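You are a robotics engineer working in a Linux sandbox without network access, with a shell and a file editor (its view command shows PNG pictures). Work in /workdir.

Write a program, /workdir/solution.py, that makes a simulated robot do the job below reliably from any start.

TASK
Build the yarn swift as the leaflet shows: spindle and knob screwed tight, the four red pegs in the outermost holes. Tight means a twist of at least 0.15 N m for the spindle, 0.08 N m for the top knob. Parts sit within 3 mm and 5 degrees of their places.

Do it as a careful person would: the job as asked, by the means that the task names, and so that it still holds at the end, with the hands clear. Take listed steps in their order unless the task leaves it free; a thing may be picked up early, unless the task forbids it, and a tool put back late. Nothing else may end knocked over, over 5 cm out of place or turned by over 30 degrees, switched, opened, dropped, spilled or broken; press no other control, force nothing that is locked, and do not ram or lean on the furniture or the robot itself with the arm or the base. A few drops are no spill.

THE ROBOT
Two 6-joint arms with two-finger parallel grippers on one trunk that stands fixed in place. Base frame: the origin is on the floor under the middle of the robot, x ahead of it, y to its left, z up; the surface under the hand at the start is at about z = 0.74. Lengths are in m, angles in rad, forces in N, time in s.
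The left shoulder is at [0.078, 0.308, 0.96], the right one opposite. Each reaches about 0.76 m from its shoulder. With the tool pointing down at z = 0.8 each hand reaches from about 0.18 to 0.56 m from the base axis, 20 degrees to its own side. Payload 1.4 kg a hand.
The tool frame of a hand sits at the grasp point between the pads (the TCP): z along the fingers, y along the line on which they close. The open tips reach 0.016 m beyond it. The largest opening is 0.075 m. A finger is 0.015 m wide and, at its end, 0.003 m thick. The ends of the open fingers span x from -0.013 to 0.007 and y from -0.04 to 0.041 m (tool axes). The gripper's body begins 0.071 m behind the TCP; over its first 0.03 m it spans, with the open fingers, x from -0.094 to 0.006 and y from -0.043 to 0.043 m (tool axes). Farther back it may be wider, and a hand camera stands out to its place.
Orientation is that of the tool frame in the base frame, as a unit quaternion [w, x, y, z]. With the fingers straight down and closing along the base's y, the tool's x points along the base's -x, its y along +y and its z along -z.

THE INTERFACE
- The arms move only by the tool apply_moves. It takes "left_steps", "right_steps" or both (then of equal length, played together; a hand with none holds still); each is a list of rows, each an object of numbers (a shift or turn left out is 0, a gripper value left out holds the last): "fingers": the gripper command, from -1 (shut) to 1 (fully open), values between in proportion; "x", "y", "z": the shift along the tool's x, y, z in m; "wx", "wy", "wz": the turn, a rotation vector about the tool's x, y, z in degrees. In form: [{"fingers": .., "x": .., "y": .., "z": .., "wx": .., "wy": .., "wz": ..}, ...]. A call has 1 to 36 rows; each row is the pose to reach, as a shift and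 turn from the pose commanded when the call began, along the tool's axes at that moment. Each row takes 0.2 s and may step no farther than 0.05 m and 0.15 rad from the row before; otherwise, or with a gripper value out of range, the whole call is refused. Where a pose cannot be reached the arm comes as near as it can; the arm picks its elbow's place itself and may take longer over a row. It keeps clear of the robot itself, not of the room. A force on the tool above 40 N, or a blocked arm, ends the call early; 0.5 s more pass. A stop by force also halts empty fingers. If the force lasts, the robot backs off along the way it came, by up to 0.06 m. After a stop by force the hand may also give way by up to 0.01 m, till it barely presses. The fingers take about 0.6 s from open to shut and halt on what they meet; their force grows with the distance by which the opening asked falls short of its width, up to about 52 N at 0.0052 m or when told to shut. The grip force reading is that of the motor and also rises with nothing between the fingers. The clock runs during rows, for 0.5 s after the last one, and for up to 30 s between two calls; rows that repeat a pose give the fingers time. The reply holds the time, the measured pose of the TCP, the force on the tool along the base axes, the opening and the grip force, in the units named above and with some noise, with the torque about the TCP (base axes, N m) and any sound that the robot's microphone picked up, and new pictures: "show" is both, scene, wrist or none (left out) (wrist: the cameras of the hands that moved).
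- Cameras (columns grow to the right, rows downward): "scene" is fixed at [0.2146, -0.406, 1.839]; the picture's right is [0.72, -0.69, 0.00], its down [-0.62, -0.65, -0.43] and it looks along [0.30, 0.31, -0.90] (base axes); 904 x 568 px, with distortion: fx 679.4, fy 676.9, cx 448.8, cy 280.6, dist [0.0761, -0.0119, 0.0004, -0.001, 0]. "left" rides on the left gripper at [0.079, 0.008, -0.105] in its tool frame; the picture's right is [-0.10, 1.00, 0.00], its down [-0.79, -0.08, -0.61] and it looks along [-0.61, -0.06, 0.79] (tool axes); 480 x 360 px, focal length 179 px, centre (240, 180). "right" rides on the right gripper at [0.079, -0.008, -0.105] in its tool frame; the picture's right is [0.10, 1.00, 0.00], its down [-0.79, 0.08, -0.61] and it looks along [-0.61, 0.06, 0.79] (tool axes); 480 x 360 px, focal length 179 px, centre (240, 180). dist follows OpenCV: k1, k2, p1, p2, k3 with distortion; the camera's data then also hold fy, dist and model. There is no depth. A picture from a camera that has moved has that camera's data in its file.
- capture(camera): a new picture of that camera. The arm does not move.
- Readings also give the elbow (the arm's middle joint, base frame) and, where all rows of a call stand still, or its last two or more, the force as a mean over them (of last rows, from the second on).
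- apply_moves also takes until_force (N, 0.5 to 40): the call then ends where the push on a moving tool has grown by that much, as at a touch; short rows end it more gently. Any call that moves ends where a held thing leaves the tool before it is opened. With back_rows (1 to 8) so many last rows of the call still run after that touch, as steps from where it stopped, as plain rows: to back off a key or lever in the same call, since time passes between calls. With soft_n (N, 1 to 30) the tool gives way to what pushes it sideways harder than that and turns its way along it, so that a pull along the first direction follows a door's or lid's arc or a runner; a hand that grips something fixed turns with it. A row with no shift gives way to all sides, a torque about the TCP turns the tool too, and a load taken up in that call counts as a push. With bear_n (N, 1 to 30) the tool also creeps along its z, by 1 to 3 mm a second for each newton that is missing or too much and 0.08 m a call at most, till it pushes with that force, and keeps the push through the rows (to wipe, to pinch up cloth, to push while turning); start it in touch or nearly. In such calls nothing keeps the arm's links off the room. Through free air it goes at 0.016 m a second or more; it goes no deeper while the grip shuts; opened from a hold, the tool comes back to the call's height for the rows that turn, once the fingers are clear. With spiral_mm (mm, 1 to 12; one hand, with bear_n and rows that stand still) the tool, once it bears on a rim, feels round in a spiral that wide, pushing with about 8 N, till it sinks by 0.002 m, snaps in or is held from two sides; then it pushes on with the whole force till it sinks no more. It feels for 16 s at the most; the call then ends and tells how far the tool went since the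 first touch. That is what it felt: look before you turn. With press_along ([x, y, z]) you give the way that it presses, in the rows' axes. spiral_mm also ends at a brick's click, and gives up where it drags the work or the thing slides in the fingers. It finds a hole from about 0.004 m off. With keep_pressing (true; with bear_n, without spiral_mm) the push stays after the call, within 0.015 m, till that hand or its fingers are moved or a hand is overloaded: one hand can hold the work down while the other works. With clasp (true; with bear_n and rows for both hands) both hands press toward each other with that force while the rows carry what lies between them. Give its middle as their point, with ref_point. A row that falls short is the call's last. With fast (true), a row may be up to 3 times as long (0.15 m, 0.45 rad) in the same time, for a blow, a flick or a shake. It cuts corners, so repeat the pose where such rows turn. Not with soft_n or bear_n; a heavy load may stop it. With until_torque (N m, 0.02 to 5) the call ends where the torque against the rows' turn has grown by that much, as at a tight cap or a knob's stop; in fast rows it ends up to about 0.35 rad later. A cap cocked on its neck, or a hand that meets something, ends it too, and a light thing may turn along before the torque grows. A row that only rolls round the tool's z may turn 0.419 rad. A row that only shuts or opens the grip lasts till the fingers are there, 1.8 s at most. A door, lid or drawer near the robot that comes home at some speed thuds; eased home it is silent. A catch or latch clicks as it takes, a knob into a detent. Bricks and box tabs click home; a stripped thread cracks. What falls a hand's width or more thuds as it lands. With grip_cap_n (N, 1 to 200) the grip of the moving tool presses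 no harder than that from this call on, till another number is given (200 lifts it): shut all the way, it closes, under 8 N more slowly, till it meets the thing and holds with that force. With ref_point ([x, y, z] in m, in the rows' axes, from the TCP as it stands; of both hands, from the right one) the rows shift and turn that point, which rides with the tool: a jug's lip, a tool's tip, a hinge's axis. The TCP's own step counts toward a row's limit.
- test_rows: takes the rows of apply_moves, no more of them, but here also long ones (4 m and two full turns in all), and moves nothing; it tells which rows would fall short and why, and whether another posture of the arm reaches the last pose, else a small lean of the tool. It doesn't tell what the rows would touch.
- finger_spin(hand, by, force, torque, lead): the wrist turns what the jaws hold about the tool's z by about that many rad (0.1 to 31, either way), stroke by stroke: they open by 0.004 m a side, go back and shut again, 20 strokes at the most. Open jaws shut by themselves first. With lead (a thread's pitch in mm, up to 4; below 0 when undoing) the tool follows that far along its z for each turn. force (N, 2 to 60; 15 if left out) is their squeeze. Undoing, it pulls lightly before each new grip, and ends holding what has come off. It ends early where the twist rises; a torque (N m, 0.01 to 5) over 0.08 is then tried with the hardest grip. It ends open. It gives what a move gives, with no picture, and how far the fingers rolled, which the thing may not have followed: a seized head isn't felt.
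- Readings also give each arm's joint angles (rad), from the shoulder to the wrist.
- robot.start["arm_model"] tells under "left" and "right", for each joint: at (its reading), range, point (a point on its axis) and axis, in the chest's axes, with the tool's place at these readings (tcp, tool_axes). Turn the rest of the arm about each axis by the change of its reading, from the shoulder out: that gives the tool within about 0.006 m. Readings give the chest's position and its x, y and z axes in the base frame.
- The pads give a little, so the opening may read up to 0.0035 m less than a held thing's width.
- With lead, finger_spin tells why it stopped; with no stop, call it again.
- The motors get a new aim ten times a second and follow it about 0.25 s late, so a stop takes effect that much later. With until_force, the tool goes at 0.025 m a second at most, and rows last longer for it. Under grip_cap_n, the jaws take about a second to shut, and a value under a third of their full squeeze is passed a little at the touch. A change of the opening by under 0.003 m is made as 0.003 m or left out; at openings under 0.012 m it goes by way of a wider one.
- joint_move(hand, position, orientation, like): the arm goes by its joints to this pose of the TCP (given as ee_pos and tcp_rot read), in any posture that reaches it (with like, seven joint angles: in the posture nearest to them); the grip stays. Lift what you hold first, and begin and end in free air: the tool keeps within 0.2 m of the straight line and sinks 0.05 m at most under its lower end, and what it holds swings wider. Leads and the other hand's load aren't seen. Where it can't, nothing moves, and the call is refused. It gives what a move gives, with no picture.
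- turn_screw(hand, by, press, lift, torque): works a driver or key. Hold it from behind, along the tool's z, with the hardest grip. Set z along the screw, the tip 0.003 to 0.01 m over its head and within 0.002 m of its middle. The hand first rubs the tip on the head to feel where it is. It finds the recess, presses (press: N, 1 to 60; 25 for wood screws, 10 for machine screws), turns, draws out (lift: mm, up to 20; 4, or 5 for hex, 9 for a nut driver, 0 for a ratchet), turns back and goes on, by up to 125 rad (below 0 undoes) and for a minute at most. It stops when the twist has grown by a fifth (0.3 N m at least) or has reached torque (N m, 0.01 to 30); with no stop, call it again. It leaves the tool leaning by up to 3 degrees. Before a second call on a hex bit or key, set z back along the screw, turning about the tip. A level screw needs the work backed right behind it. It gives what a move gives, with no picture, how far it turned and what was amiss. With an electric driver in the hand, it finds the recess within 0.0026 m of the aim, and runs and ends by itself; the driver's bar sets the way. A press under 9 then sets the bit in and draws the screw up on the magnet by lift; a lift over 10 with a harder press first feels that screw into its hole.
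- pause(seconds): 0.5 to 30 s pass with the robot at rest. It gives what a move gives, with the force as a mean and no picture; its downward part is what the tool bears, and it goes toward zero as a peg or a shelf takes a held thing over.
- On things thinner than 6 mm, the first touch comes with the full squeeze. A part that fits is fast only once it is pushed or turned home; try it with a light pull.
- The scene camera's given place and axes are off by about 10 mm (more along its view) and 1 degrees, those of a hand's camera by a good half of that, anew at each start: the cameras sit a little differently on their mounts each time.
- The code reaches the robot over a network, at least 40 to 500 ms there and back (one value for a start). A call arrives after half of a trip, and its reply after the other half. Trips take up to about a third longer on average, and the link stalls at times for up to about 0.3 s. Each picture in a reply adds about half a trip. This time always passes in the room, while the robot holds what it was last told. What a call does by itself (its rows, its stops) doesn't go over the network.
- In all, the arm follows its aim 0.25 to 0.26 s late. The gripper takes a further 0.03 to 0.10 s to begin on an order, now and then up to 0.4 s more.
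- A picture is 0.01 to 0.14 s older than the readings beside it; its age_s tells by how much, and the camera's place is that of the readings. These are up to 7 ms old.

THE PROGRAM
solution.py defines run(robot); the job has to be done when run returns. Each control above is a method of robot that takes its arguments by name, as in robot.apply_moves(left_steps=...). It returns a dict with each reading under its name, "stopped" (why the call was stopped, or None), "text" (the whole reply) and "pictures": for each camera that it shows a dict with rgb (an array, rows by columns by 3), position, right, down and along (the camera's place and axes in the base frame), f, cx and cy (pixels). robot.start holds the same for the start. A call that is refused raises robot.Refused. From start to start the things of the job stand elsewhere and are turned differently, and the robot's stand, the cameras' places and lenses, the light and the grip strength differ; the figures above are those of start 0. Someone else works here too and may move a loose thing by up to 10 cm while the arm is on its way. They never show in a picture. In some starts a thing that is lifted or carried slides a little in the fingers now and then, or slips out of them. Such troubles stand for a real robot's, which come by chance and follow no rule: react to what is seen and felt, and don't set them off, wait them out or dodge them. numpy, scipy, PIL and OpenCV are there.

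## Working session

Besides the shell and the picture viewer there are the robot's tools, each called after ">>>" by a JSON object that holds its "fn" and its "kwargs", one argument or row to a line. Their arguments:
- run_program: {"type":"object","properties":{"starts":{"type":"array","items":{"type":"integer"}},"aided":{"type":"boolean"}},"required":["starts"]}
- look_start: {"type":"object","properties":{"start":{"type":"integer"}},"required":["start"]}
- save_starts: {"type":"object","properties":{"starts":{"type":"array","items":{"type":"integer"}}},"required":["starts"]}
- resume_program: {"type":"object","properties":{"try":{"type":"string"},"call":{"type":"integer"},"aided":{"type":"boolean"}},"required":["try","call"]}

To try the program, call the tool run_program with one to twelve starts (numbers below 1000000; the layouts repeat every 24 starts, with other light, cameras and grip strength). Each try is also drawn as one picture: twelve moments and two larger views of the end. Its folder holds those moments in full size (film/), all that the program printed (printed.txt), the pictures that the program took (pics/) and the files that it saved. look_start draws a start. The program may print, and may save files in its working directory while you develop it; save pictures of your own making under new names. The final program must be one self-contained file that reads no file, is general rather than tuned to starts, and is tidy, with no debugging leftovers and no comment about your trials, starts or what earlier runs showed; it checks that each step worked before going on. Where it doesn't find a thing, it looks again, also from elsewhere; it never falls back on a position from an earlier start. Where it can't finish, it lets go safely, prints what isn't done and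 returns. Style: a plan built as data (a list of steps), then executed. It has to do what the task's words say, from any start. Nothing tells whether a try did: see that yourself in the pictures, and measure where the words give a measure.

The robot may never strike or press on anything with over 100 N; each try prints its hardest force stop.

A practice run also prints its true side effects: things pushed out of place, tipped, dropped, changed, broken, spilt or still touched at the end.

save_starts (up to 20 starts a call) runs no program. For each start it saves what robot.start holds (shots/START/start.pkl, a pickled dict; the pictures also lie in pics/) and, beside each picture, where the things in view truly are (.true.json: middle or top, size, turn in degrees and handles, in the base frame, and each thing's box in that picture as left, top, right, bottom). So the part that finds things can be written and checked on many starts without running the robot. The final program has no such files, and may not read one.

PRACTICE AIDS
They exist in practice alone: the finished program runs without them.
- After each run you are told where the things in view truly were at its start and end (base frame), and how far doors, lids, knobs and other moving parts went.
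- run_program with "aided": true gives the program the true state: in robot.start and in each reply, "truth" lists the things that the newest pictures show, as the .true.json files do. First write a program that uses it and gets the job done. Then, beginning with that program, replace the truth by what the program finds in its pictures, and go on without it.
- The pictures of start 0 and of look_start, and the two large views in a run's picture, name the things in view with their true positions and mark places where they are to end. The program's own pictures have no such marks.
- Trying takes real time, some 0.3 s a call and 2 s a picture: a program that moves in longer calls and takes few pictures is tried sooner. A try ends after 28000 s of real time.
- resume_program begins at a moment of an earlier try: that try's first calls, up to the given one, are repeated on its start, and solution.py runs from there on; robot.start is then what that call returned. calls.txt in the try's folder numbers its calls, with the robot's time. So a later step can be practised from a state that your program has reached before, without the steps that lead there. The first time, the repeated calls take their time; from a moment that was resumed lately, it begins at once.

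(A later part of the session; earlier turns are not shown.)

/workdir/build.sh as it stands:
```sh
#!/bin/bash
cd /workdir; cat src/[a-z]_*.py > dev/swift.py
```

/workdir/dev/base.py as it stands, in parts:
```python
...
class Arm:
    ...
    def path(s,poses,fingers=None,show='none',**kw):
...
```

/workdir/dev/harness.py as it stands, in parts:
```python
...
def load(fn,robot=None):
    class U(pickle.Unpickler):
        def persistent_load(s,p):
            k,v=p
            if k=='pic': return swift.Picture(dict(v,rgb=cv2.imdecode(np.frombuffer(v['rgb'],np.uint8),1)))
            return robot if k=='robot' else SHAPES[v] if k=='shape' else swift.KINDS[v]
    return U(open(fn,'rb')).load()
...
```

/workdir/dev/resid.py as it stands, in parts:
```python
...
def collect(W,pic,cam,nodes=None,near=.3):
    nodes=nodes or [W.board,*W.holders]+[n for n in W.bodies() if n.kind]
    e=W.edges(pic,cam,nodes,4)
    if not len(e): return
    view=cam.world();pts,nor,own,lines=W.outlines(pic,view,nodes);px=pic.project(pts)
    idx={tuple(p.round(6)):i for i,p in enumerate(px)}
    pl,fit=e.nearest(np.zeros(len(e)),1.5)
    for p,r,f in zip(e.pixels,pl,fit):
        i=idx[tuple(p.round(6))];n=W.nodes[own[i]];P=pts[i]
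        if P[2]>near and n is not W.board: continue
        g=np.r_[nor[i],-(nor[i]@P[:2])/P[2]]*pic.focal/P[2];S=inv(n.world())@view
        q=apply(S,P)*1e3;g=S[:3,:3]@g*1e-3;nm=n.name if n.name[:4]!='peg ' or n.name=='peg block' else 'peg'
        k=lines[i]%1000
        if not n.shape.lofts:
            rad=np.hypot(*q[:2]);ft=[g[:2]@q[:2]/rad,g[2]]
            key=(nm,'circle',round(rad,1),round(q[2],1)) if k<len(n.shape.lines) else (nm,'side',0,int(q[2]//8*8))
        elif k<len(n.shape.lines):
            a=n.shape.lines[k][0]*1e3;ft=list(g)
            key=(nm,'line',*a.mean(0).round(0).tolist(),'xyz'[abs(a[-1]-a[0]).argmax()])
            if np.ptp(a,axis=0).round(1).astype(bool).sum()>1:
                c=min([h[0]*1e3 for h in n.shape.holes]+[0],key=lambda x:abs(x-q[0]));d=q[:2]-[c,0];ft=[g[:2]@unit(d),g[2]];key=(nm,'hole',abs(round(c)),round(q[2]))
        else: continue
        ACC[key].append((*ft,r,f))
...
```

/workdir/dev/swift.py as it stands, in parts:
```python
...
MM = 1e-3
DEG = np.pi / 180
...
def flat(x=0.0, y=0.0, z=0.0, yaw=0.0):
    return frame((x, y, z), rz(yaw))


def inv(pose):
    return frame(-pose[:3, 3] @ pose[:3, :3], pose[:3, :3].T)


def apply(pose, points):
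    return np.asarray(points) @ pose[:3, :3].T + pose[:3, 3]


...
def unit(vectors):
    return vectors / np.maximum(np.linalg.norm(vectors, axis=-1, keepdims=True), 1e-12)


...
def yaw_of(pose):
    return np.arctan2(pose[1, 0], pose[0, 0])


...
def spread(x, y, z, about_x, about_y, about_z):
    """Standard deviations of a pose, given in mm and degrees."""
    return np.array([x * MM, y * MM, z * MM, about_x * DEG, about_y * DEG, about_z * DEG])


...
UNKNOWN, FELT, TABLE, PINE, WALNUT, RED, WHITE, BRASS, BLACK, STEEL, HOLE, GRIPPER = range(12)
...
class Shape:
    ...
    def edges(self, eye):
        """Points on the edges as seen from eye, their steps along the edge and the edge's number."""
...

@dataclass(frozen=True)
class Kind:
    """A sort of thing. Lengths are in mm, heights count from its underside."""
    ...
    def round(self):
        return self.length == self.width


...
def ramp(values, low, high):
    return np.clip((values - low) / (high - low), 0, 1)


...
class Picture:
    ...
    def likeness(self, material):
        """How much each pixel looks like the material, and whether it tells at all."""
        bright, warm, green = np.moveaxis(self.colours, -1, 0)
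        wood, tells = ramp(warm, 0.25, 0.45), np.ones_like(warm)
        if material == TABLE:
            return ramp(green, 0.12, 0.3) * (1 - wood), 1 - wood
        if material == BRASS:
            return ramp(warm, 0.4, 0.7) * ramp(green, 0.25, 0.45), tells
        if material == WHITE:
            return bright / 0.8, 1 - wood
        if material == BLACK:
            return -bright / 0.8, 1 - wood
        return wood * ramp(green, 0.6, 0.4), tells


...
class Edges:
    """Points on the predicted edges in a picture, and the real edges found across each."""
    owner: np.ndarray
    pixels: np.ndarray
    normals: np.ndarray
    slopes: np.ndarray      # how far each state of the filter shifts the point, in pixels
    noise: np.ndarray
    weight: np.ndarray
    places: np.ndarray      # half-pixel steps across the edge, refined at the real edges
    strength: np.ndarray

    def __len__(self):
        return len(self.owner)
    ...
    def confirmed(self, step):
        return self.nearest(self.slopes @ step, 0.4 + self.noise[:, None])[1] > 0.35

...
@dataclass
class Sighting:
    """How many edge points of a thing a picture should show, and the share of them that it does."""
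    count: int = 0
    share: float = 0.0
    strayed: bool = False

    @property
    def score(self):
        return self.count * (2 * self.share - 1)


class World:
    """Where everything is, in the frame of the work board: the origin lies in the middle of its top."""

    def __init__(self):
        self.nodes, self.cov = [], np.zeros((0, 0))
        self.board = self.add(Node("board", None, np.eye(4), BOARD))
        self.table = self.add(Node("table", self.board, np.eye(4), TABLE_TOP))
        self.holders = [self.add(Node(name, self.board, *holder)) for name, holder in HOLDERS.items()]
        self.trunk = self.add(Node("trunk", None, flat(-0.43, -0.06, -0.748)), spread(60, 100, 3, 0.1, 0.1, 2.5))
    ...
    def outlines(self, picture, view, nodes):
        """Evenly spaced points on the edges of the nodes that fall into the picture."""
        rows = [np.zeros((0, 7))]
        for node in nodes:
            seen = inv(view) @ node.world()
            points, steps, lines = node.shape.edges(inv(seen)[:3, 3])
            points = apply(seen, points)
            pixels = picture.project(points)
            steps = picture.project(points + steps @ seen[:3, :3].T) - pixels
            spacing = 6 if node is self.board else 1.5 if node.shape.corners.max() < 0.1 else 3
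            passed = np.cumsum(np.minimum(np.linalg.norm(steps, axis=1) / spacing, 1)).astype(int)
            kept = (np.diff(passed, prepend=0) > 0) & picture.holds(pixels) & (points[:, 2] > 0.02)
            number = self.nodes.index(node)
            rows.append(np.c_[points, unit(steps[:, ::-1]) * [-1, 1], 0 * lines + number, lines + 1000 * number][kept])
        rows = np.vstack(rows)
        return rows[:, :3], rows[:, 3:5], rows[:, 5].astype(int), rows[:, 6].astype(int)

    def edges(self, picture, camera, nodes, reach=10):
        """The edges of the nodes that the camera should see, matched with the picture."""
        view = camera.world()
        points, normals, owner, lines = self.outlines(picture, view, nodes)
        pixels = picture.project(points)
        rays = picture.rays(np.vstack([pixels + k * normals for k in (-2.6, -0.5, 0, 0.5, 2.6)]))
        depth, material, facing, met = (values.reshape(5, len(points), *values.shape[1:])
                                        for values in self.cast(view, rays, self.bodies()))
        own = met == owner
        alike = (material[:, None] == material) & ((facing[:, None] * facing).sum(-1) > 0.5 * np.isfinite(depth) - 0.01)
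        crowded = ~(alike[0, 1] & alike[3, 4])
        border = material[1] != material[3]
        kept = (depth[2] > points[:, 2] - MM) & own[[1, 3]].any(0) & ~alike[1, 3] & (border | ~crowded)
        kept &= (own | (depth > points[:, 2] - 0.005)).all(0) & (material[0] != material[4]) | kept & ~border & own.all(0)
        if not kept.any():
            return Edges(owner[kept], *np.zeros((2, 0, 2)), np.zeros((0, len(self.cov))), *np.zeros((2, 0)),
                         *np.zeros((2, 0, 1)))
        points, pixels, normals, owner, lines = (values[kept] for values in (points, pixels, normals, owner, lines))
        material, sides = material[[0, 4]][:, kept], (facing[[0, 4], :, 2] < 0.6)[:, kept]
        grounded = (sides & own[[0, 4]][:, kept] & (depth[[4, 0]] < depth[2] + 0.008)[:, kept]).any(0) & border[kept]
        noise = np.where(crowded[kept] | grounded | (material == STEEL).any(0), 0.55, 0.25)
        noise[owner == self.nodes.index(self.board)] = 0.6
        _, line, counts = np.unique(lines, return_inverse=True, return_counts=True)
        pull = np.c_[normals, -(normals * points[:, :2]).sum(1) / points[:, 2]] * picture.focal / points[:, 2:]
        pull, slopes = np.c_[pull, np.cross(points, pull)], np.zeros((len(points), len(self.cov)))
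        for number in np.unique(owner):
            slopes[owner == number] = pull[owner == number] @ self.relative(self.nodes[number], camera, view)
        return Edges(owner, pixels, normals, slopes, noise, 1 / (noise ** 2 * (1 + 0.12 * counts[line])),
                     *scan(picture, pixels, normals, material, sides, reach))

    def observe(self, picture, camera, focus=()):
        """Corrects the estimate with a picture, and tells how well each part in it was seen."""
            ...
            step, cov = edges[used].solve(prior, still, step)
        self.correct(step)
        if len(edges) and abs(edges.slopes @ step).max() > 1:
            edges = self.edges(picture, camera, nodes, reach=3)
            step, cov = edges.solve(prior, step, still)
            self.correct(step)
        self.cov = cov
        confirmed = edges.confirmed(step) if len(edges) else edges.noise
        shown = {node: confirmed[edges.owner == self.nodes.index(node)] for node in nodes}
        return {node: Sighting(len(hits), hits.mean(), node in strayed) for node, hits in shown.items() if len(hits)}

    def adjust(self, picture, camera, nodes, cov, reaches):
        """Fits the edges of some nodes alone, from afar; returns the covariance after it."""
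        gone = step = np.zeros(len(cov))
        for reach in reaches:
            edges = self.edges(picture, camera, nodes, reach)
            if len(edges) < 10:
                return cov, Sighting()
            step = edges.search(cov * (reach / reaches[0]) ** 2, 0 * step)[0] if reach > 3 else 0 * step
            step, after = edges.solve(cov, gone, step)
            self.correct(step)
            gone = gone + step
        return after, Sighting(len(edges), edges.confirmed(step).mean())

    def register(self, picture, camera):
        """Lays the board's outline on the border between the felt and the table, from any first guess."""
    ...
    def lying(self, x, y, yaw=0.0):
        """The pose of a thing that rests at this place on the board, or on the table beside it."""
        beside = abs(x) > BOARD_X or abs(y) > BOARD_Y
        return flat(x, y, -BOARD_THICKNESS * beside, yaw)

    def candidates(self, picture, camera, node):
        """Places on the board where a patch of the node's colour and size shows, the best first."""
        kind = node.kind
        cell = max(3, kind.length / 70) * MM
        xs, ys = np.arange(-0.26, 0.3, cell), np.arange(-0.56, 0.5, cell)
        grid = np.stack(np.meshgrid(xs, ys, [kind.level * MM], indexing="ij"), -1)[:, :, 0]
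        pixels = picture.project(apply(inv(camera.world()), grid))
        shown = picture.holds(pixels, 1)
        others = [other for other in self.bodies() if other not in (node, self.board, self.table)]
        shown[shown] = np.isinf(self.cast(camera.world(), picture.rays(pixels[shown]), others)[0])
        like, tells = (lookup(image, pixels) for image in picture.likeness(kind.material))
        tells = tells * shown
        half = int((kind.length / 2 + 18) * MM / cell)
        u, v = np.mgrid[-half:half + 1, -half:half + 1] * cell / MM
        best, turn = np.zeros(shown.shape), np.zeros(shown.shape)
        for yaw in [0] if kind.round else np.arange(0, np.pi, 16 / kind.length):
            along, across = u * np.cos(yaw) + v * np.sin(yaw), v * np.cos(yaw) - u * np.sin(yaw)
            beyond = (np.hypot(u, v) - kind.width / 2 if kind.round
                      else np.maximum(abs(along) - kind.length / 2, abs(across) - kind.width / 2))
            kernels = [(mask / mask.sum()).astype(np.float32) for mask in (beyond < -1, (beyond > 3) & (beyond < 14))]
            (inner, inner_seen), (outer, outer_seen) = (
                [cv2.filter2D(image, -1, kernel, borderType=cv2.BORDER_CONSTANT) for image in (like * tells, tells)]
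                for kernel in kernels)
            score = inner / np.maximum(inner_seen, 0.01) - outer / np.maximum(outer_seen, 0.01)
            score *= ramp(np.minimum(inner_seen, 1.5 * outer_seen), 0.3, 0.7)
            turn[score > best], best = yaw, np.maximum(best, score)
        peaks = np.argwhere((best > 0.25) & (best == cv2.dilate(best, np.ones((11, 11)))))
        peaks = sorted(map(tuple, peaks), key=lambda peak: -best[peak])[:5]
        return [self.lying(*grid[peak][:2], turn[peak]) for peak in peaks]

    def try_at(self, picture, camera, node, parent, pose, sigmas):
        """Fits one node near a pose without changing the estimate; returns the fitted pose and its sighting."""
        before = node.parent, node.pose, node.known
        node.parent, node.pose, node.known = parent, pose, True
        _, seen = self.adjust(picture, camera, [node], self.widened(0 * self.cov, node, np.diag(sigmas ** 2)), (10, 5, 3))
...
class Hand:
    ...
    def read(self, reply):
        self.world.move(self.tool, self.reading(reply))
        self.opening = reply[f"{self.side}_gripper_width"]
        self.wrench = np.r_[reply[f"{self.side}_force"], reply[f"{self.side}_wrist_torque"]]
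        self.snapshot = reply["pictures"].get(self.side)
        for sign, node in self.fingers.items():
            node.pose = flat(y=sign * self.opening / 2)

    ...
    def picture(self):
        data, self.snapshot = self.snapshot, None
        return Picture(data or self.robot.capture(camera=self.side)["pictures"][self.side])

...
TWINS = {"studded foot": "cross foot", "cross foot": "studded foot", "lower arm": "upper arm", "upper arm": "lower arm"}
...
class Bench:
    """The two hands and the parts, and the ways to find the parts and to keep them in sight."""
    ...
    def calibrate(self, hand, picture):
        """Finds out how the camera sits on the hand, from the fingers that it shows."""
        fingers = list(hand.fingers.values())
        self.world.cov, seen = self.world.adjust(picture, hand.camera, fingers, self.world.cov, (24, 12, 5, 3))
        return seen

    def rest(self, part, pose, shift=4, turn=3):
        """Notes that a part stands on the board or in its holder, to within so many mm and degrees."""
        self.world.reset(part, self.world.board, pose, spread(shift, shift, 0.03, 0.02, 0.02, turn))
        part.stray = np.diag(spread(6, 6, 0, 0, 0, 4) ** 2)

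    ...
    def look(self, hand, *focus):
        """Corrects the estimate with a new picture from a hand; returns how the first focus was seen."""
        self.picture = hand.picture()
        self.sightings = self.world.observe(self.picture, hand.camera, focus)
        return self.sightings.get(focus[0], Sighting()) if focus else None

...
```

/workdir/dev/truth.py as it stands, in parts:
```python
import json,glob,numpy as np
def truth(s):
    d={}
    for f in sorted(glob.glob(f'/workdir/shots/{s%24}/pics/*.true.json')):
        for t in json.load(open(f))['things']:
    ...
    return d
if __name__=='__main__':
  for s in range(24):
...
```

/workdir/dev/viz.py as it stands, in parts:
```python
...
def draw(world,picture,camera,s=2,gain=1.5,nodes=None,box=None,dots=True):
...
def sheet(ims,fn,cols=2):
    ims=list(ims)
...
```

View /workdir/tmp/w.png

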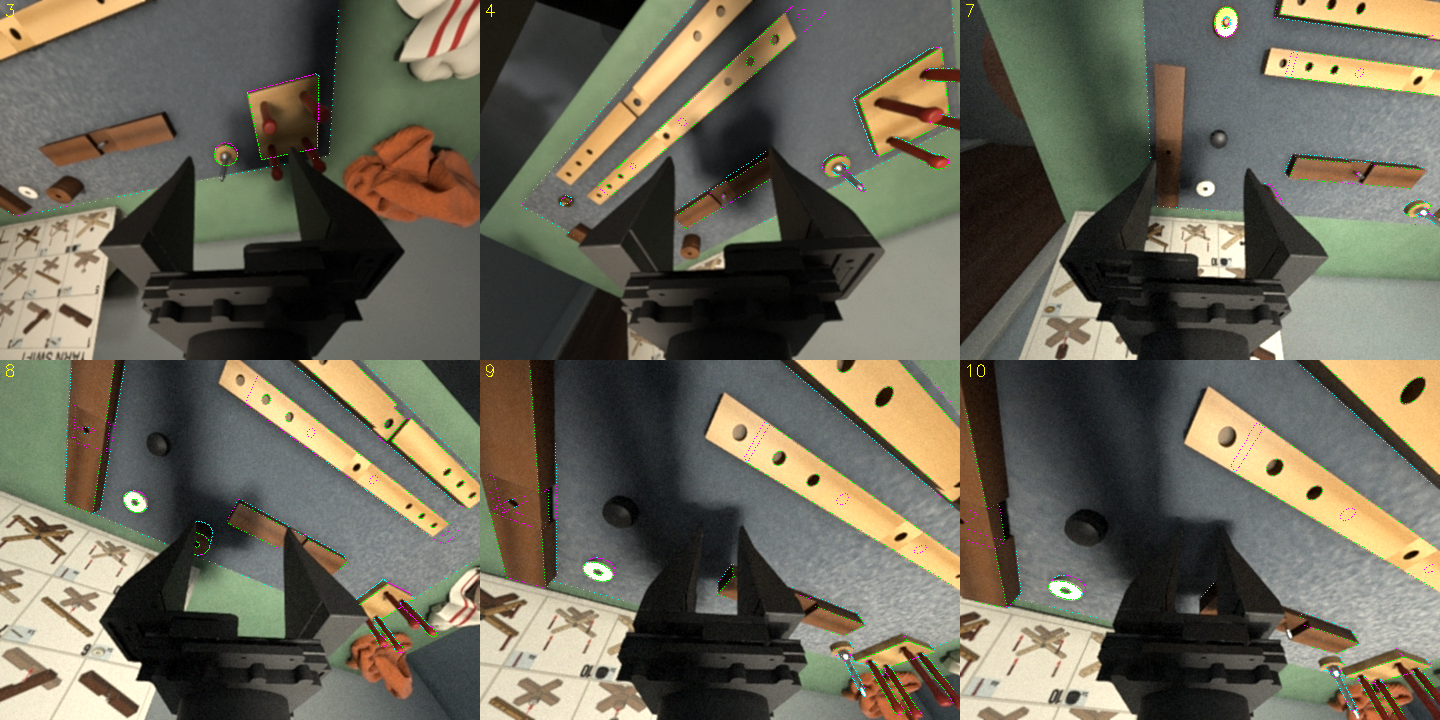

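```bash
cd /workdir && python - <<'E'
p='src/c_vision.py';s=open(p).read()
i=s.index("        half = int((kind.length");j=s.index("        peaks = np.argwhere")
s=s[:i]+'''        half = int((kind.length / 2 + 18) * MM / cell)
        u, v = np.mgrid[-half:half + 1, -half:half + 1] * cell / MM

        def mean(weights):
            kernel = (weights / weights.sum()).astype(np.float32)
            total, seen = (cv2.filter2D(image, -1, kernel, borderType=cv2.BORDER_CONSTANT) for image in (like * tells, tells))
            return total / np.maximum(seen, 0.01), seen

        best, turn = np.zeros(shown.shape), np.zeros(shown.shape)
        for yaw in [0] if kind.round else np.arange(0, np.pi, 16 / kind.length):
            along, across = u * np.cos(yaw) + v * np.sin(yaw), v * np.cos(yaw) - u * np.sin(yaw)
            if kind.round:
                beyond, weight = np.hypot(u, v) - kind.width / 2, 1.0
                sectors = [np.cos(np.arctan2(v, u) - angle) > 0.7 for angle in np.arange(0, 360, 60) * DEG]
            else:
                beyond = np.maximum(abs(along) - kind.length / 2, abs(across) - kind.width / 2)
                weight, sectors = 1.0 + 4 * (abs(along) > kind.length / 2 - 15), [True]
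            inner, seen = mean(weight * (beyond < -1))
            outer = np.sort([mean(weight * sector * (beyond > 3) * (beyond < 14))[0] for sector in sectors], 0)
            score = (inner - outer[len(outer) // 2:].mean(0)) * ramp(seen, 0.4, 0.75)
            turn[score > best], best = yaw, np.maximum(best, score)
'''+s[j:]
s=s.replace("(best > 0.25)","(best > 0.15)").replace("key=lambda peak: -best[peak])[:5]","key=lambda peak: -best[peak])[:6]")
s=s.replace("xs, ys = np.arange(-0.26, 0.3, cell), np.arange(-0.56, 0.5, cell)","xs, ys = np.arange(-0.215, 0.28, cell), np.arange(-0.56, 0.5, cell)")
s=s.replace("return -bright / 0.8, 1 - wood","return np.minimum(warm, 0.1) * 2 - bright / 0.8, 1 - wood")
s=s.replace('''    strayed: bool = False

    @property''','''    strayed: bool = False
    span: float = 0.0       # how far the points that it should show reach along the thing's x

    @property''')
open(p,'w').write(s)
E
cat > tmp/t8.py <<'E'
import sys,glob; sys.path.insert(0,'/workdir/dev')
from harness import *
from swift import *
from truth import truth
from viz import *
NAMES={'collar':'wooden collar','ring':'bearing ring','washer':'brass washer','knob':'top knob'}
class R: pass
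ims=[]
for s in range(24):
    r=R();r.start=pickle.load(open(f'shots/{s}/start.pkl','rb'));b=Bench(r);W=b.world;h=b.hands[0];pic=h.picture();b.calibrate(h,pic);W.register(pic,h.camera);W.observe(pic,h.camera)
    T=truth(s);f=T['studded foot'];B=flat(*f['centre'][:2],.748,(f['yaw']+90)*DEG)@flat(-.055)
    tr={k:apply(inv(B),T[NAMES.get(k,k)]['centre']) for k in b.parts if NAMES.get(k,k) in T};out=[];t0=time.time()
    for k in sys.argv[1].split(','):
        p=b.parts[k];hit=False
        for i,g in enumerate(W.candidates(pic,h.camera,p)):
            pose,seen=W.try_at(pic,h.camera,p,W.board,g,spread(5,5,1.5,*[0 if p.kind.round else .7]*2,0 if p.kind.round else 3))
            near=min(tr,key=lambda t:np.linalg.norm(tr[t][:2]-pose[:2,3]));d=np.linalg.norm(tr[near][:2]-pose[:2,3])
            ok=near==k and d<.012;hit|=ok
            if ok or seen.share>.6 and seen.count>25: out.append(f"{k[:3]}#{i}{'' if ok else ' !'+near[:3]+str(int(d*1e3))} {seen.count} {seen.share:.2f}")
        if not hit:
            n=W.try_at(pic,h.camera,p,W.board,W.lying(*tr[k][:2],T[NAMES.get(k,k)]['yaw']*DEG-yaw_of(B)),spread(3,3,1,0,0,1))[1]
            if n.count>35: out.append(f'MISS {k} {n.count} {n.share:.2f}')
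    print(s,' | '.join(out),round(time.time()-t0,1))
E
./build.sh; python tmp/t8.py knob,ring,collar
```

```text
0 kno#0 37 0.92 | rin#0 26 1.00 | col#4 55 0.93 0.5
1 kno#0 40 1.00 | rin#2 41 1.00 0.5
2 kno#0 36 1.00 | rin#1 32 1.00 | MISS collar 49 0.92 0.5
3 kno#0 43 1.00 | rin#1 28 1.00 0.5
4 kno#0 44 1.00 | rin#1 32 0.69 0.5
5 kno#0 34 1.00 | rin#1 33 0.94 | col#5 58 0.78 0.6
6 kno#0 31 1.00 | rin#0 25 0.96 | col#3 40 0.95 0.6
7 kno#0 25 0.92 | rin#0 27 1.00 | col#0 53 0.77 0.5
8 kno#0 39 1.00 | rin#1 26 1.00 | col#0 53 0.94 0.5
9 kno#0 35 1.00 | rin#1 34 0.76 | MISS collar 41 0.98 0.5
10 kno#0 37 0.97 | rin#0 51 0.75 0.5
11 kno#0 44 0.75 | rin#1 30 1.00 | col#0 76 0.89 | col#5 76 0.87 0.5
12 kno#0 38 1.00 | rin#0 34 1.00 | col#0 46 0.98 0.6
13 kno#0 42 1.00 | rin#0 29 1.00 | col#1 55 0.98 0.6
14 kno#0 43 0.98 | rin#1 43 1.00 | col#1 58 0.98 0.5
15 kno#0 44 1.00 | rin#1 42 1.00 0.6
16 kno#0 25 0.92 | rin#0 31 0.90 | MISS collar 56 0.95 0.6
17 kno#0 34 1.00 | rin#0 44 1.00 | col#2 48 0.98 0.6
18 kno#0 38 0.63 | rin#1 23 0.83 | col#0 49 0.92 0.6
19 kno#0 43 0.81 | rin#1 28 1.00 | MISS collar 43 0.91 0.6
20 kno#0 30 1.00 | rin#1 31 0.90 | MISS collar 45 0.93 0.5
21 kno#0 39 1.00 | rin#1 44 0.77 | MISS collar 45 1.00 0.5
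22 kno#0 37 1.00 | rin#1 30 0.67 | col#4 49 0.86 0.5
23 kno#0 39 1.00 | rin#2 45 0.76 | col#3 49 0.90 0.5
```

```bash
cd /workdir && python tmp/t8.py "studded foot,cross foot,lower arm,upper arm"
```

```text
0 stu#0 133 0.95 | stu#3 !cro5 103 0.65 | cro#0 !stu0 116 0.86 | cro#3 87 0.79 | low#0 236 1.00 | low#1 !upp0 308 0.76 | low#2 !upp95 232 0.61 | upp#0 !low0 300 0.95 | upp#1 295 0.86 | upp#2 !upp94 202 0.65 2.3
1 stu#0 !cro0 132 0.74 | stu#1 124 0.95 | stu#2 !cro21 118 0.64 | cro#0 116 0.88 | cro#1 !stu1 105 0.90 | cro#2 !cro22 105 0.73 | low#0 !upp0 173 0.72 | low#1 172 0.97 | upp#0 162 0.91 | upp#1 !low6 158 0.97 2.2
2 stu#0 69 0.91 | stu#1 !cro1 71 0.79 | cro#0 !stu0 91 0.86 | cro#1 74 0.85 | low#0 221 0.72 | low#1 !upp1 299 0.87 | low#2 !upp92 203 0.70 | upp#0 !low1 207 0.93 | upp#1 288 0.91 | upp#2 !upp93 216 0.74 2.4
3 stu#1 152 0.96 | stu#3 !low87 171 0.69 | cro#0 55 0.93 | cro#1 !stu1 129 0.93 | cro#3 !low87 145 0.84 | cro#5 !low17 148 0.75 | low#0 !upp1 278 0.92 | low#1 209 1.00 | upp#0 262 1.00 | upp#1 !low2 236 0.93 2.3
4 stu#0 !cro1 115 0.70 | stu#1 152 0.97 | cro#0 96 0.92 | cro#1 !stu1 125 0.94 | cro#4 !low63 142 0.80 | cro#5 !low85 141 0.78 | low#0 !upp3 193 0.88 | MISS lower arm 203 0.98 | upp#0 178 1.00 | upp#1 !low68 303 0.69 2.5
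5 stu#4 42 0.90 | cro#4 !stu0 42 0.90 | MISS cross foot 52 0.75 | low#0 !upp0 254 0.90 | low#1 287 0.74 | upp#0 246 0.93 | upp#1 !low0 271 0.69 2.4
6 stu#0 !cro1 108 0.61 | stu#1 60 0.93 | cro#0 77 0.88 | cro#1 !stu0 49 0.98 | low#0 282 0.78 | low#1 !upp1 254 0.92 | upp#0 !low1 268 0.76 | upp#1 246 0.98 2.4
7 stu#0 !cro4 170 0.84 | stu#1 118 0.91 | cro#0 165 0.93 | cro#1 !stu1 98 0.93 | cro#4 !stu39 88 0.60 | low#1 180 0.96 | upp#0 216 0.66 | upp#1 !low7 169 0.91 | upp#2 !upp33 158 0.62 2.5
8 stu#3 87 0.95 | cro#3 !stu0 71 0.94 | MISS cross foot 59 0.78 | low#0 238 1.00 | low#1 !upp0 155 0.71 | low#2 !upp35 115 0.73 | upp#0 !low0 266 0.96 | upp#1 158 0.77 | upp#2 !upp38 138 0.63 2.6
9 stu#0 !cro4 69 0.74 | stu#1 92 0.89 | cro#0 39 0.82 | cro#1 !stu0 61 0.89 | low#0 167 1.00 | low#1 !upp0 155 0.64 | upp#0 !low0 196 0.95 | upp#1 146 0.77 2.4
10 stu#0 103 0.93 | cro#0 !stu0 70 0.94 | MISS cross foot 49 0.76 | low#1 179 0.99 | upp#0 196 0.66 | upp#1 !low1 272 0.95 2.6
11 stu#1 140 0.96 | stu#2 !stu29 120 0.62 | cro#0 46 1.00 | cro#1 !stu1 121 0.91 | cro#2 !stu33 109 0.67 | low#0 !upp0 189 0.86 | MISS lower arm 112 1.00 | upp#0 127 0.99 2.4
12 stu#0 !cro3 71 0.65 | stu#1 68 0.96 | stu#2 !cro29 82 0.61 | cro#0 91 0.74 | cro#1 !stu0 69 0.91 | low#0 !upp0 175 0.65 | low#1 286 1.00 | low#2 !low112 210 0.64 | upp#0 178 0.71 | upp#1 !low0 267 0.97 | upp#2 !low117 194 0.70 2.3
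13 stu#0 !cro1 137 0.85 | stu#1 116 0.95 | cro#0 134 0.94 | cro#1 !stu0 87 0.89 | low#0 !upp0 200 0.75 | low#1 205 0.99 | upp#0 188 0.78 | upp#1 !low1 185 0.93 2.5
14 stu#0 !cro2 63 0.78 | stu#1 128 0.96 | stu#2 !stu21 123 0.67 | cro#0 82 0.77 | cro#1 !stu0 107 0.89 | cro#2 !stu21 95 0.75 | low#0 266 0.97 | low#1 !upp1 205 0.90 | upp#0 !low0 249 0.91 | upp#1 193 1.00 2.5
15 stu#0 !cro3 76 0.76 | stu#1 115 0.91 | cro#0 63 0.98 | cro#1 !stu2 118 0.86 | low#0 !upp1 116 0.81 | MISS lower arm 149 0.98 | upp#0 103 0.99 2.4
16 stu#2 94 0.91 | cro#0 50 0.88 | cro#2 !stu1 79 0.87 | low#0 193 1.00 | low#1 !upp0 284 0.68 | upp#0 !low0 197 0.93 | upp#1 272 0.76 2.5
17 stu#0 66 0.89 | cro#0 !stu1 61 0.90 | MISS cross foot 67 0.85 | low#0 230 0.69 | low#1 !upp1 267 0.87 | upp#0 !low1 218 0.62 | upp#1 256 0.94 2.6
18 stu#1 98 0.97 | stu#5 !low90 164 0.62 | cro#0 99 0.64 | cro#1 !stu0 76 0.95 | cro#5 !low90 159 0.64 | low#0 !upp0 182 0.61 | low#1 282 1.00 | low#2 !low112 221 0.67 | upp#0 183 0.67 | upp#1 !low0 283 0.97 | upp#2 !low116 207 0.72 2.4
19 stu#1 137 0.98 | cro#0 62 0.89 | cro#1 !stu0 119 0.92 | cro#3 !stu30 107 0.67 | low#0 !upp3 206 0.89 | low#1 273 0.97 | upp#0 187 1.00 | upp#1 !low1 231 0.92 2.4
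20 stu#0 !cro3 62 0.74 | stu#1 64 0.83 | cro#0 57 0.96 | cro#1 !stu3 58 0.79 | low#0 248 0.76 | low#1 !upp0 257 0.92 | low#2 !upp93 189 0.76 | upp#0 !low2 238 0.72 | upp#1 249 0.98 | upp#2 !upp94 185 0.81 2.5
21 stu#1 !cro7 84 0.70 | MISS studded foot 77 0.88 | cro#0 !stu4 66 0.80 | cro#1 69 0.99 | MISS upper arm 64 0.97 2.6
22 stu#0 70 1.00 | cro#0 !stu0 78 0.92 | MISS cross foot 64 0.67 | low#0 223 0.99 | low#1 !upp0 289 0.68 | upp#0 !low1 216 0.94 | upp#1 277 0.75 2.6
23 stu#0 !cro3 44 0.73 | stu#1 103 0.96 | cro#0 97 0.68 | cro#1 !stu1 87 0.93 | low#1 269 0.99 | upp#0 192 0.65 | upp#1 !low0 253 0.96 2.7
```

```bash
cd /workdir && cat > tmp/t9.py <<'E'
import sys,glob; sys.path.insert(0,'/workdir/dev')
from harness import *
from swift import *
from truth import truth
from viz import *
NAMES={'collar':'wooden collar','ring':'bearing ring','washer':'brass washer','knob':'top knob'}
class R: pass
ims=[]
for s in map(int,sys.argv[1:]):
    r=R();r.start=pickle.load(open(f'shots/{s}/start.pkl','rb'));b=Bench(r);W=b.world;h=b.hands[0];pic=h.picture();b.calibrate(h,pic);W.register(pic,h.camera);W.observe(pic,h.camera)
    T=truth(s);f=T['studded foot'];B=flat(*f['centre'][:2],.748,(f['yaw']+90)*DEG)@flat(-.055)
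    for k in ['studded foot','cross foot','lower arm','upper arm','collar']:
        t=T[NAMES.get(k,k)];p=b.parts[k];pose,seen=W.try_at(pic,h.camera,p,W.board,W.lying(*apply(inv(B),t['centre'])[:2],t['yaw']*DEG-yaw_of(B)),spread(5,5,1.5,.7,.7,2))
        b.rest(p,pose);print(s,k,seen)
    ims.append(draw(W,pic,h.camera,3,box=(0,0,480,200)))
sheet(ims,'tmp/w.png',1)
E
python tmp/t9.py 7 2
```

```text
7 studded foot Sighting(count=115, share=np.float64(0.9217391304347826), strayed=False, span=0.0)
7 cross foot Sighting(count=166, share=np.float64(0.9216867469879518), strayed=False, span=0.0)
7 lower arm Sighting(count=177, share=np.float64(0.9491525423728814), strayed=False, span=0.0)
7 upper arm Sighting(count=216, share=np.float64(0.6712962962962963), strayed=False, span=0.0)
7 collar Sighting(count=62, share=np.float64(0.7903225806451613), strayed=False, span=0.0)
2 studded foot Sighting(count=72, share=np.float64(0.9305555555555556), strayed=False, span=0.0)
2 cross foot Sighting(count=78, share=np.float64(0.8589743589743589), strayed=False, span=0.0)
2 lower arm Sighting(count=221, share=np.float64(0.6832579185520362), strayed=False, span=0.0)
2 upper arm Sighting(count=287, share=np.float64(0.9024390243902439), strayed=False, span=0.0)
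2 collar Sighting(count=49, share=np.float64(0.9183673469387755), strayed=False, span=0.0)
```

View /workdir/tmp/w.png

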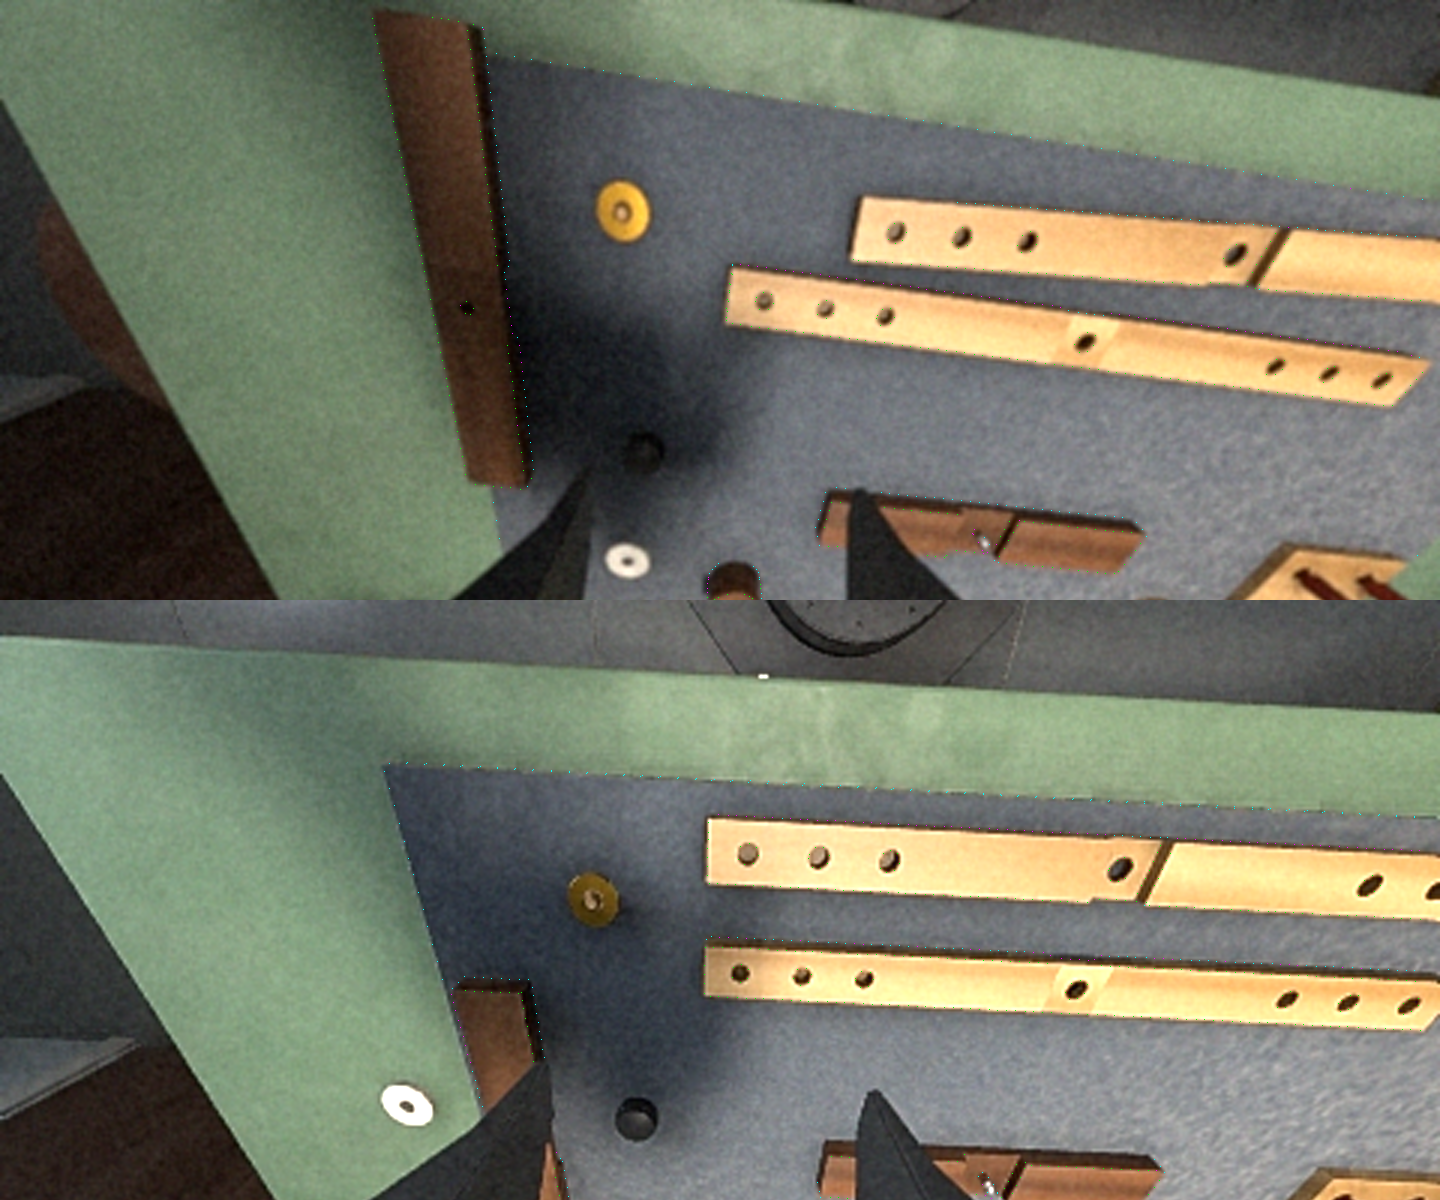

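```bash
cd /workdir && python - <<'E'
p='src/c_vision.py';s=open(p).read()
i=s.index("@dataclass\nclass Sighting");j=s.index("class World:")
s=s[:i]+'''class Sighting:
    """The edge points of a thing that a picture should show, and those of them that it does."""

    def __init__(self, along=(), hits=(), strayed=False):
        self.along, self.hits, self.strayed = np.array(along), np.array(hits), strayed
        self.count = len(hits)
        self.share = self.hits.mean() if self.count else 0.0
        self.score = self.count * (2 * self.share - 1)

    def within(self, distance):
        """The same for the points that are no farther than this along the thing from its middle."""
        near = abs(self.along) < distance
        return Sighting(self.along[near], self.hits[near])


'''+s[j:]
s=s.replace("    owner: np.ndarray\n","    owner: np.ndarray\n    along: np.ndarray       # the point's x in the frame of its owner\n")
s=s.replace("rows = [np.zeros((0, 7))]","rows = [np.zeros((0, 8))]")
s=s.replace("""            points, steps, lines = node.shape.edges(inv(seen)[:3, 3])
            points = apply(seen, points)
""","""            own, steps, lines = node.shape.edges(inv(seen)[:3, 3])
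            points = apply(seen, own)
""")
s=s.replace("""            rows.append(np.c_[points, unit(steps[:, ::-1]) * [-1, 1], 0 * lines + number, lines + 1000 * number][kept])
        rows = np.vstack(rows)
        return rows[:, :3], rows[:, 3:5], rows[:, 5].astype(int), rows[:, 6].astype(int)
""","""            rows.append(np.c_[points, unit(steps[:, ::-1]) * [-1, 1], own[:, 0], 0 * lines + number,
                              lines + 1000 * number][kept])
        rows = np.vstack(rows)
        return rows[:, :3], rows[:, 3:5], rows[:, 5], rows[:, 6].astype(int), rows[:, 7].astype(int)
""")
s=s.replace("points, normals, owner, lines = self.outlines","points, normals, along, owner, lines = self.outlines")
i=s.index("        own = met == owner");j=s.index("        noise[owner ==")
s=s[:i]+'''        own, side = met == owner, facing[..., 2] < 0.6
        alike = (material[:, None] == material) & ((facing[:, None] * facing).sum(-1) > 0.5 * np.isfinite(depth) - 0.01)
        crowded = ~(alike[0, 1] & alike[3, 4])
        border = material[1] != material[3]
        fringe = border & (own[[1, 3]] & side[[1, 3]] & own[[0, 4]] & ~side[[0, 4]]).any(0)
        grounded = border & (own[[0, 4]] & side[[0, 4]] & (depth[[4, 0]] < depth[2] + 0.008)).any(0)
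        outline = (own | (depth > points[:, 2] - 0.005)).all(0) & (material[0] != material[4]) & ~fringe
        crease = own.all(0) & ~border & ~crowded
        kept = (depth[2] > points[:, 2] - MM) & own[[1, 3]].any(0) & ~alike[1, 3] & (outline | crease)
        if not kept.any():
            return Edges(owner[kept], along[kept], *np.zeros((2, 0, 2)), np.zeros((0, len(self.cov))),
                         *np.zeros((2, 0)), *np.zeros((2, 0, 1)))
        noise = np.where(crowded | grounded | (material == STEEL).any(0), 0.55, 0.25)[kept]
        points, pixels, normals, along, owner, lines = (
            values[kept] for values in (points, pixels, normals, along, owner, lines))
        material, sides = material[[0, 4]][:, kept], side[[0, 4]][:, kept]
'''+s[j:]
s=s.replace("return Edges(owner, pixels, normals, slopes","return Edges(owner, along, pixels, normals, slopes")
s=s.replace("""        shown = {node: confirmed[edges.owner == self.nodes.index(node)] for node in nodes}
        return {node: Sighting(len(hits), hits.mean(), node in strayed) for node, hits in shown.items() if len(hits)}
""","""        shown = {node: edges.owner == self.nodes.index(node) for node in nodes}
        return {node: Sighting(edges.along[own], confirmed[own], node in strayed) for node, own in shown.items()}
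""")
s=s.replace("Sighting(len(edges), edges.confirmed(step).mean())","Sighting(edges.along, edges.confirmed(step))")
open(p,'w').write(s)
p='src/f_bench.py';s=open(p).read()
s=s.replace("self.sightings.get(focus[0], Sighting())","self.sightings[focus[0]]")
open(p,'w').write(s)
p='dev/resid.py';s=open(p).read()
s=s.replace("pts,nor,own,lines=","pts,nor,_,own,lines=")
open(p,'w').write(s)
E
cat > tmp/t8.py <<'E'
import sys,glob; sys.path.insert(0,'/workdir/dev')
from harness import *
from swift import *
from truth import truth
from viz import *
class R: pass
def test(b,pic,cam,s):
    W=b.world;T=truth(s);f=T['studded foot'];B=flat(*f['centre'][:2],.748,(f['yaw']+90)*DEG)@flat(-.055);out=[]
    for k in TWINS:
        t=T[k];p=b.parts[k];tw=b.parts[TWINS[k]];p.known=tw.known=False
        pose,seen=W.try_at(pic,cam,p,W.board,W.lying(*apply(inv(B),t['centre'])[:2],t['yaw']*DEG-yaw_of(B)),spread(5,5,1.5,.7,.7,2))
        if seen.count<30: continue
        a,c=(W.try_at(pic,cam,n,W.board,pose,spread(.3,.3,.3,.1,.1,.1))[1].within(p.kind.width*MM/2+.004) for n in (p,tw))
        out.append(f'{k[:3]} {seen.count} {seen.share:.2f} sp{np.ptp(seen.along)/p.kind.length*1e3:.1f} [{a.count} {a.share:.2f}|{c.count} {c.share:.2f}]')
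    print(s,*out)
for s in range(0,24,2):
    r=R();r.start=pickle.load(open(f'shots/{s}/start.pkl','rb'));b=Bench(r);W=b.world;h=b.hands[0];pic=h.picture();b.calibrate(h,pic);W.register(pic,h.camera);W.observe(pic,h.camera)
    test(b,pic,h.camera,s)
for s in (0,21):
    L=pickle.load(open(f'runs/009_start{s}/log.pkl','rb'));robot=R();robot.start=L[0][2]
    b=Bench(robot);W=b.world;H={h.side:h for h in b.hands}
    for h in H.values():
        pic=h.picture();b.calibrate(h,pic)
        if h.side=='right': W.register(pic,h.camera)
    for name,kw,r in L[1:]:
        for h in H.values(): h.read(r)
        for side in r['pictures']:
            h=H[side];pic=h.picture();W.register(pic,h.camera);W.observe(pic,h.camera);test(b,pic,h.camera,s)
E
./build.sh; python tmp/t8.py
```

```text
0 stu 132 0.95 sp1.0 [40 0.85|23 0.35] cro 88 0.80 sp0.7 [16 0.88|31 0.13] low 232 1.00 sp0.9 [42 0.98|25 0.40] upp 293 0.86 sp1.0 [23 0.91|36 0.08]
2 stu 89 0.91 sp1.0 [28 0.75|18 0.44] cro 77 0.86 sp1.0 [5 0.80|6 0.33] low 223 1.00 sp0.9 [41 1.00|25 0.44] upp 289 0.91 sp1.0 [27 0.78|36 0.14]
4 stu 153 0.96 sp1.0 [38 0.84|20 0.30] cro 95 0.89 sp1.0 [18 0.94|36 0.31] low 204 0.99 sp0.6 [51 0.98|29 0.41] upp 175 1.00 sp0.8 [26 1.00|40 0.35]
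6 stu 59 0.93 sp1.0 [2 0.50|2 0.00] cro 105 0.86 sp1.0 [18 0.94|39 0.28] low 282 0.81 sp1.0 [32 0.75|22 0.18] upp 246 0.98 sp1.0 [18 0.94|25 0.12]
8 stu 74 0.88 sp1.0 [29 0.76|12 0.42] cro 53 0.89 sp1.0 [1 1.00|1 1.00] low 250 1.00 sp0.9 [44 1.00|31 0.71] upp 197 1.00 sp1.0 [20 1.00|30 0.27]
10 stu 104 0.91 sp1.0 [31 0.74|16 0.31] cro 42 0.95 sp0.5 [5 1.00|5 0.00] low 219 1.00 sp1.0 [41 1.00|26 0.54] upp 199 0.99 sp1.0 [21 0.95|29 0.34]
12 stu 85 0.92 sp1.0 [17 0.71|13 0.15] cro 90 0.97 sp1.0 [21 0.95|24 0.46] low 286 1.00 sp1.0 [39 1.00|26 0.65] upp 177 1.00 sp1.0 [17 1.00|17 0.53]
14 stu 128 0.91 sp1.0 [34 0.74|18 0.17] cro 83 0.89 sp1.0 [15 1.00|24 0.42] low 266 0.99 sp0.8 [51 0.96|33 0.58] upp 186 0.99 sp0.9 [21 1.00|35 0.40]
16 stu 71 0.93 sp1.0 [26 0.85|19 0.37] cro 62 0.95 sp1.0 [7 0.86|13 0.46] low 208 1.00 sp0.9 [35 0.97|24 0.42] upp 274 0.76 sp1.0 [23 0.78|32 0.12]
18 stu 77 0.96 sp1.0 [14 0.93|9 0.33] cro 101 0.59 sp1.0 [16 0.44|22 0.27] low 283 1.00 sp1.0 [28 0.96|27 0.78] upp 182 0.99 sp1.0 [18 0.94|16 0.50]
20 stu 61 0.87 sp0.8 [23 0.74|20 0.30] cro 58 0.97 sp1.0 [5 1.00|13 0.46] low 251 0.82 sp0.9 [37 0.89|25 0.20] upp 252 0.99 sp1.0 [22 0.91|29 0.10]
22 stu 81 0.98 sp1.0 [13 1.00|14 0.50] cro 64 0.66 sp0.5 [4 0.00|4 0.00] low 223 1.00 sp0.9 [36 1.00|23 0.43] upp 278 0.79 sp1.0 [22 0.91|32 0.16]
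0 stu 177 0.93 sp1.0 [46 0.78|28 0.18] cro 110 1.00 sp1.0 [24 1.00|40 0.38] low 131 0.85 sp0.5 [2 1.00|2 1.00] upp 169 1.00 sp0.5 [22 1.00|28 0.39]
0 stu 147 0.94 sp1.0 [43 0.88|23 0.30] cro 189 0.84 sp1.0 [39 0.67|53 0.13] low 114 0.94 sp0.4 [52 0.88|37 0.27] upp 292 1.00 sp0.8 [35 1.00|55 0.44]
0 stu 138 0.92 sp1.0 [34 0.71|29 0.34] cro 94 0.97 sp0.7 [31 0.97|21 0.57] low 300 1.00 sp0.9 [52 1.00|34 0.59] upp 251 1.00 sp1.0 [23 1.00|34 0.44]
0 stu 195 0.96 sp1.0 [54 0.94|28 0.32] upp 99 0.92 sp0.4 [5 1.00|9 0.33]
0 stu 110 0.97 sp0.8 [40 0.82|24 0.33] cro 86 0.98 sp0.9 [24 0.92|26 0.23] low 255 1.00 sp1.0 [38 1.00|23 0.48] upp 321 1.00 sp1.0 [30 1.00|40 0.50]
0 stu 163 0.89 sp1.0 [44 0.64|35 0.26] cro 44 1.00 sp0.4 [3 1.00|2 1.00] low 211 0.90 sp0.5 [55 0.93|34 0.24] upp 168 1.00 sp0.7 [34 1.00|51 0.57]
21 stu 51 0.90 sp0.8 [16 0.75|9 0.44] cro 88 1.00 sp1.0 [20 1.00|39 0.46] low 201 1.00 sp0.9 [39 0.97|23 0.52] upp 211 1.00 sp1.0 [25 1.00|36 0.50]
21 stu 83 0.93 sp1.0 [18 0.78|7 0.14] cro 144 0.94 sp0.9 [32 0.94|62 0.29] low 271 0.93 sp1.0 [44 0.91|26 0.27] upp 200 1.00 sp1.0 [18 1.00|33 0.30]
21 stu 135 0.94 sp1.0 [32 0.75|22 0.36] low 193 0.99 sp0.9 [36 1.00|20 0.60] upp 246 0.91 sp1.0 [22 0.91|34 0.21]
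21 stu 201 0.98 sp0.8 [83 0.95|52 0.35]
21 stu 109 0.94 sp1.0 [22 0.68|21 0.33] cro 125 0.95 sp1.0 [25 1.00|30 0.47] low 323 0.99 sp1.0 [48 0.94|30 0.43] upp 360 1.00 sp1.0 [36 1.00|47 0.57]
21 stu 195 0.89 sp1.0 [49 0.57|38 0.26] cro 123 0.93 sp0.8 [28 0.75|44 0.09] low 150 0.80 sp0.4 [0 0.00|0 0.00] upp 262 1.00 sp0.7 [49 1.00|45 1.00]
```

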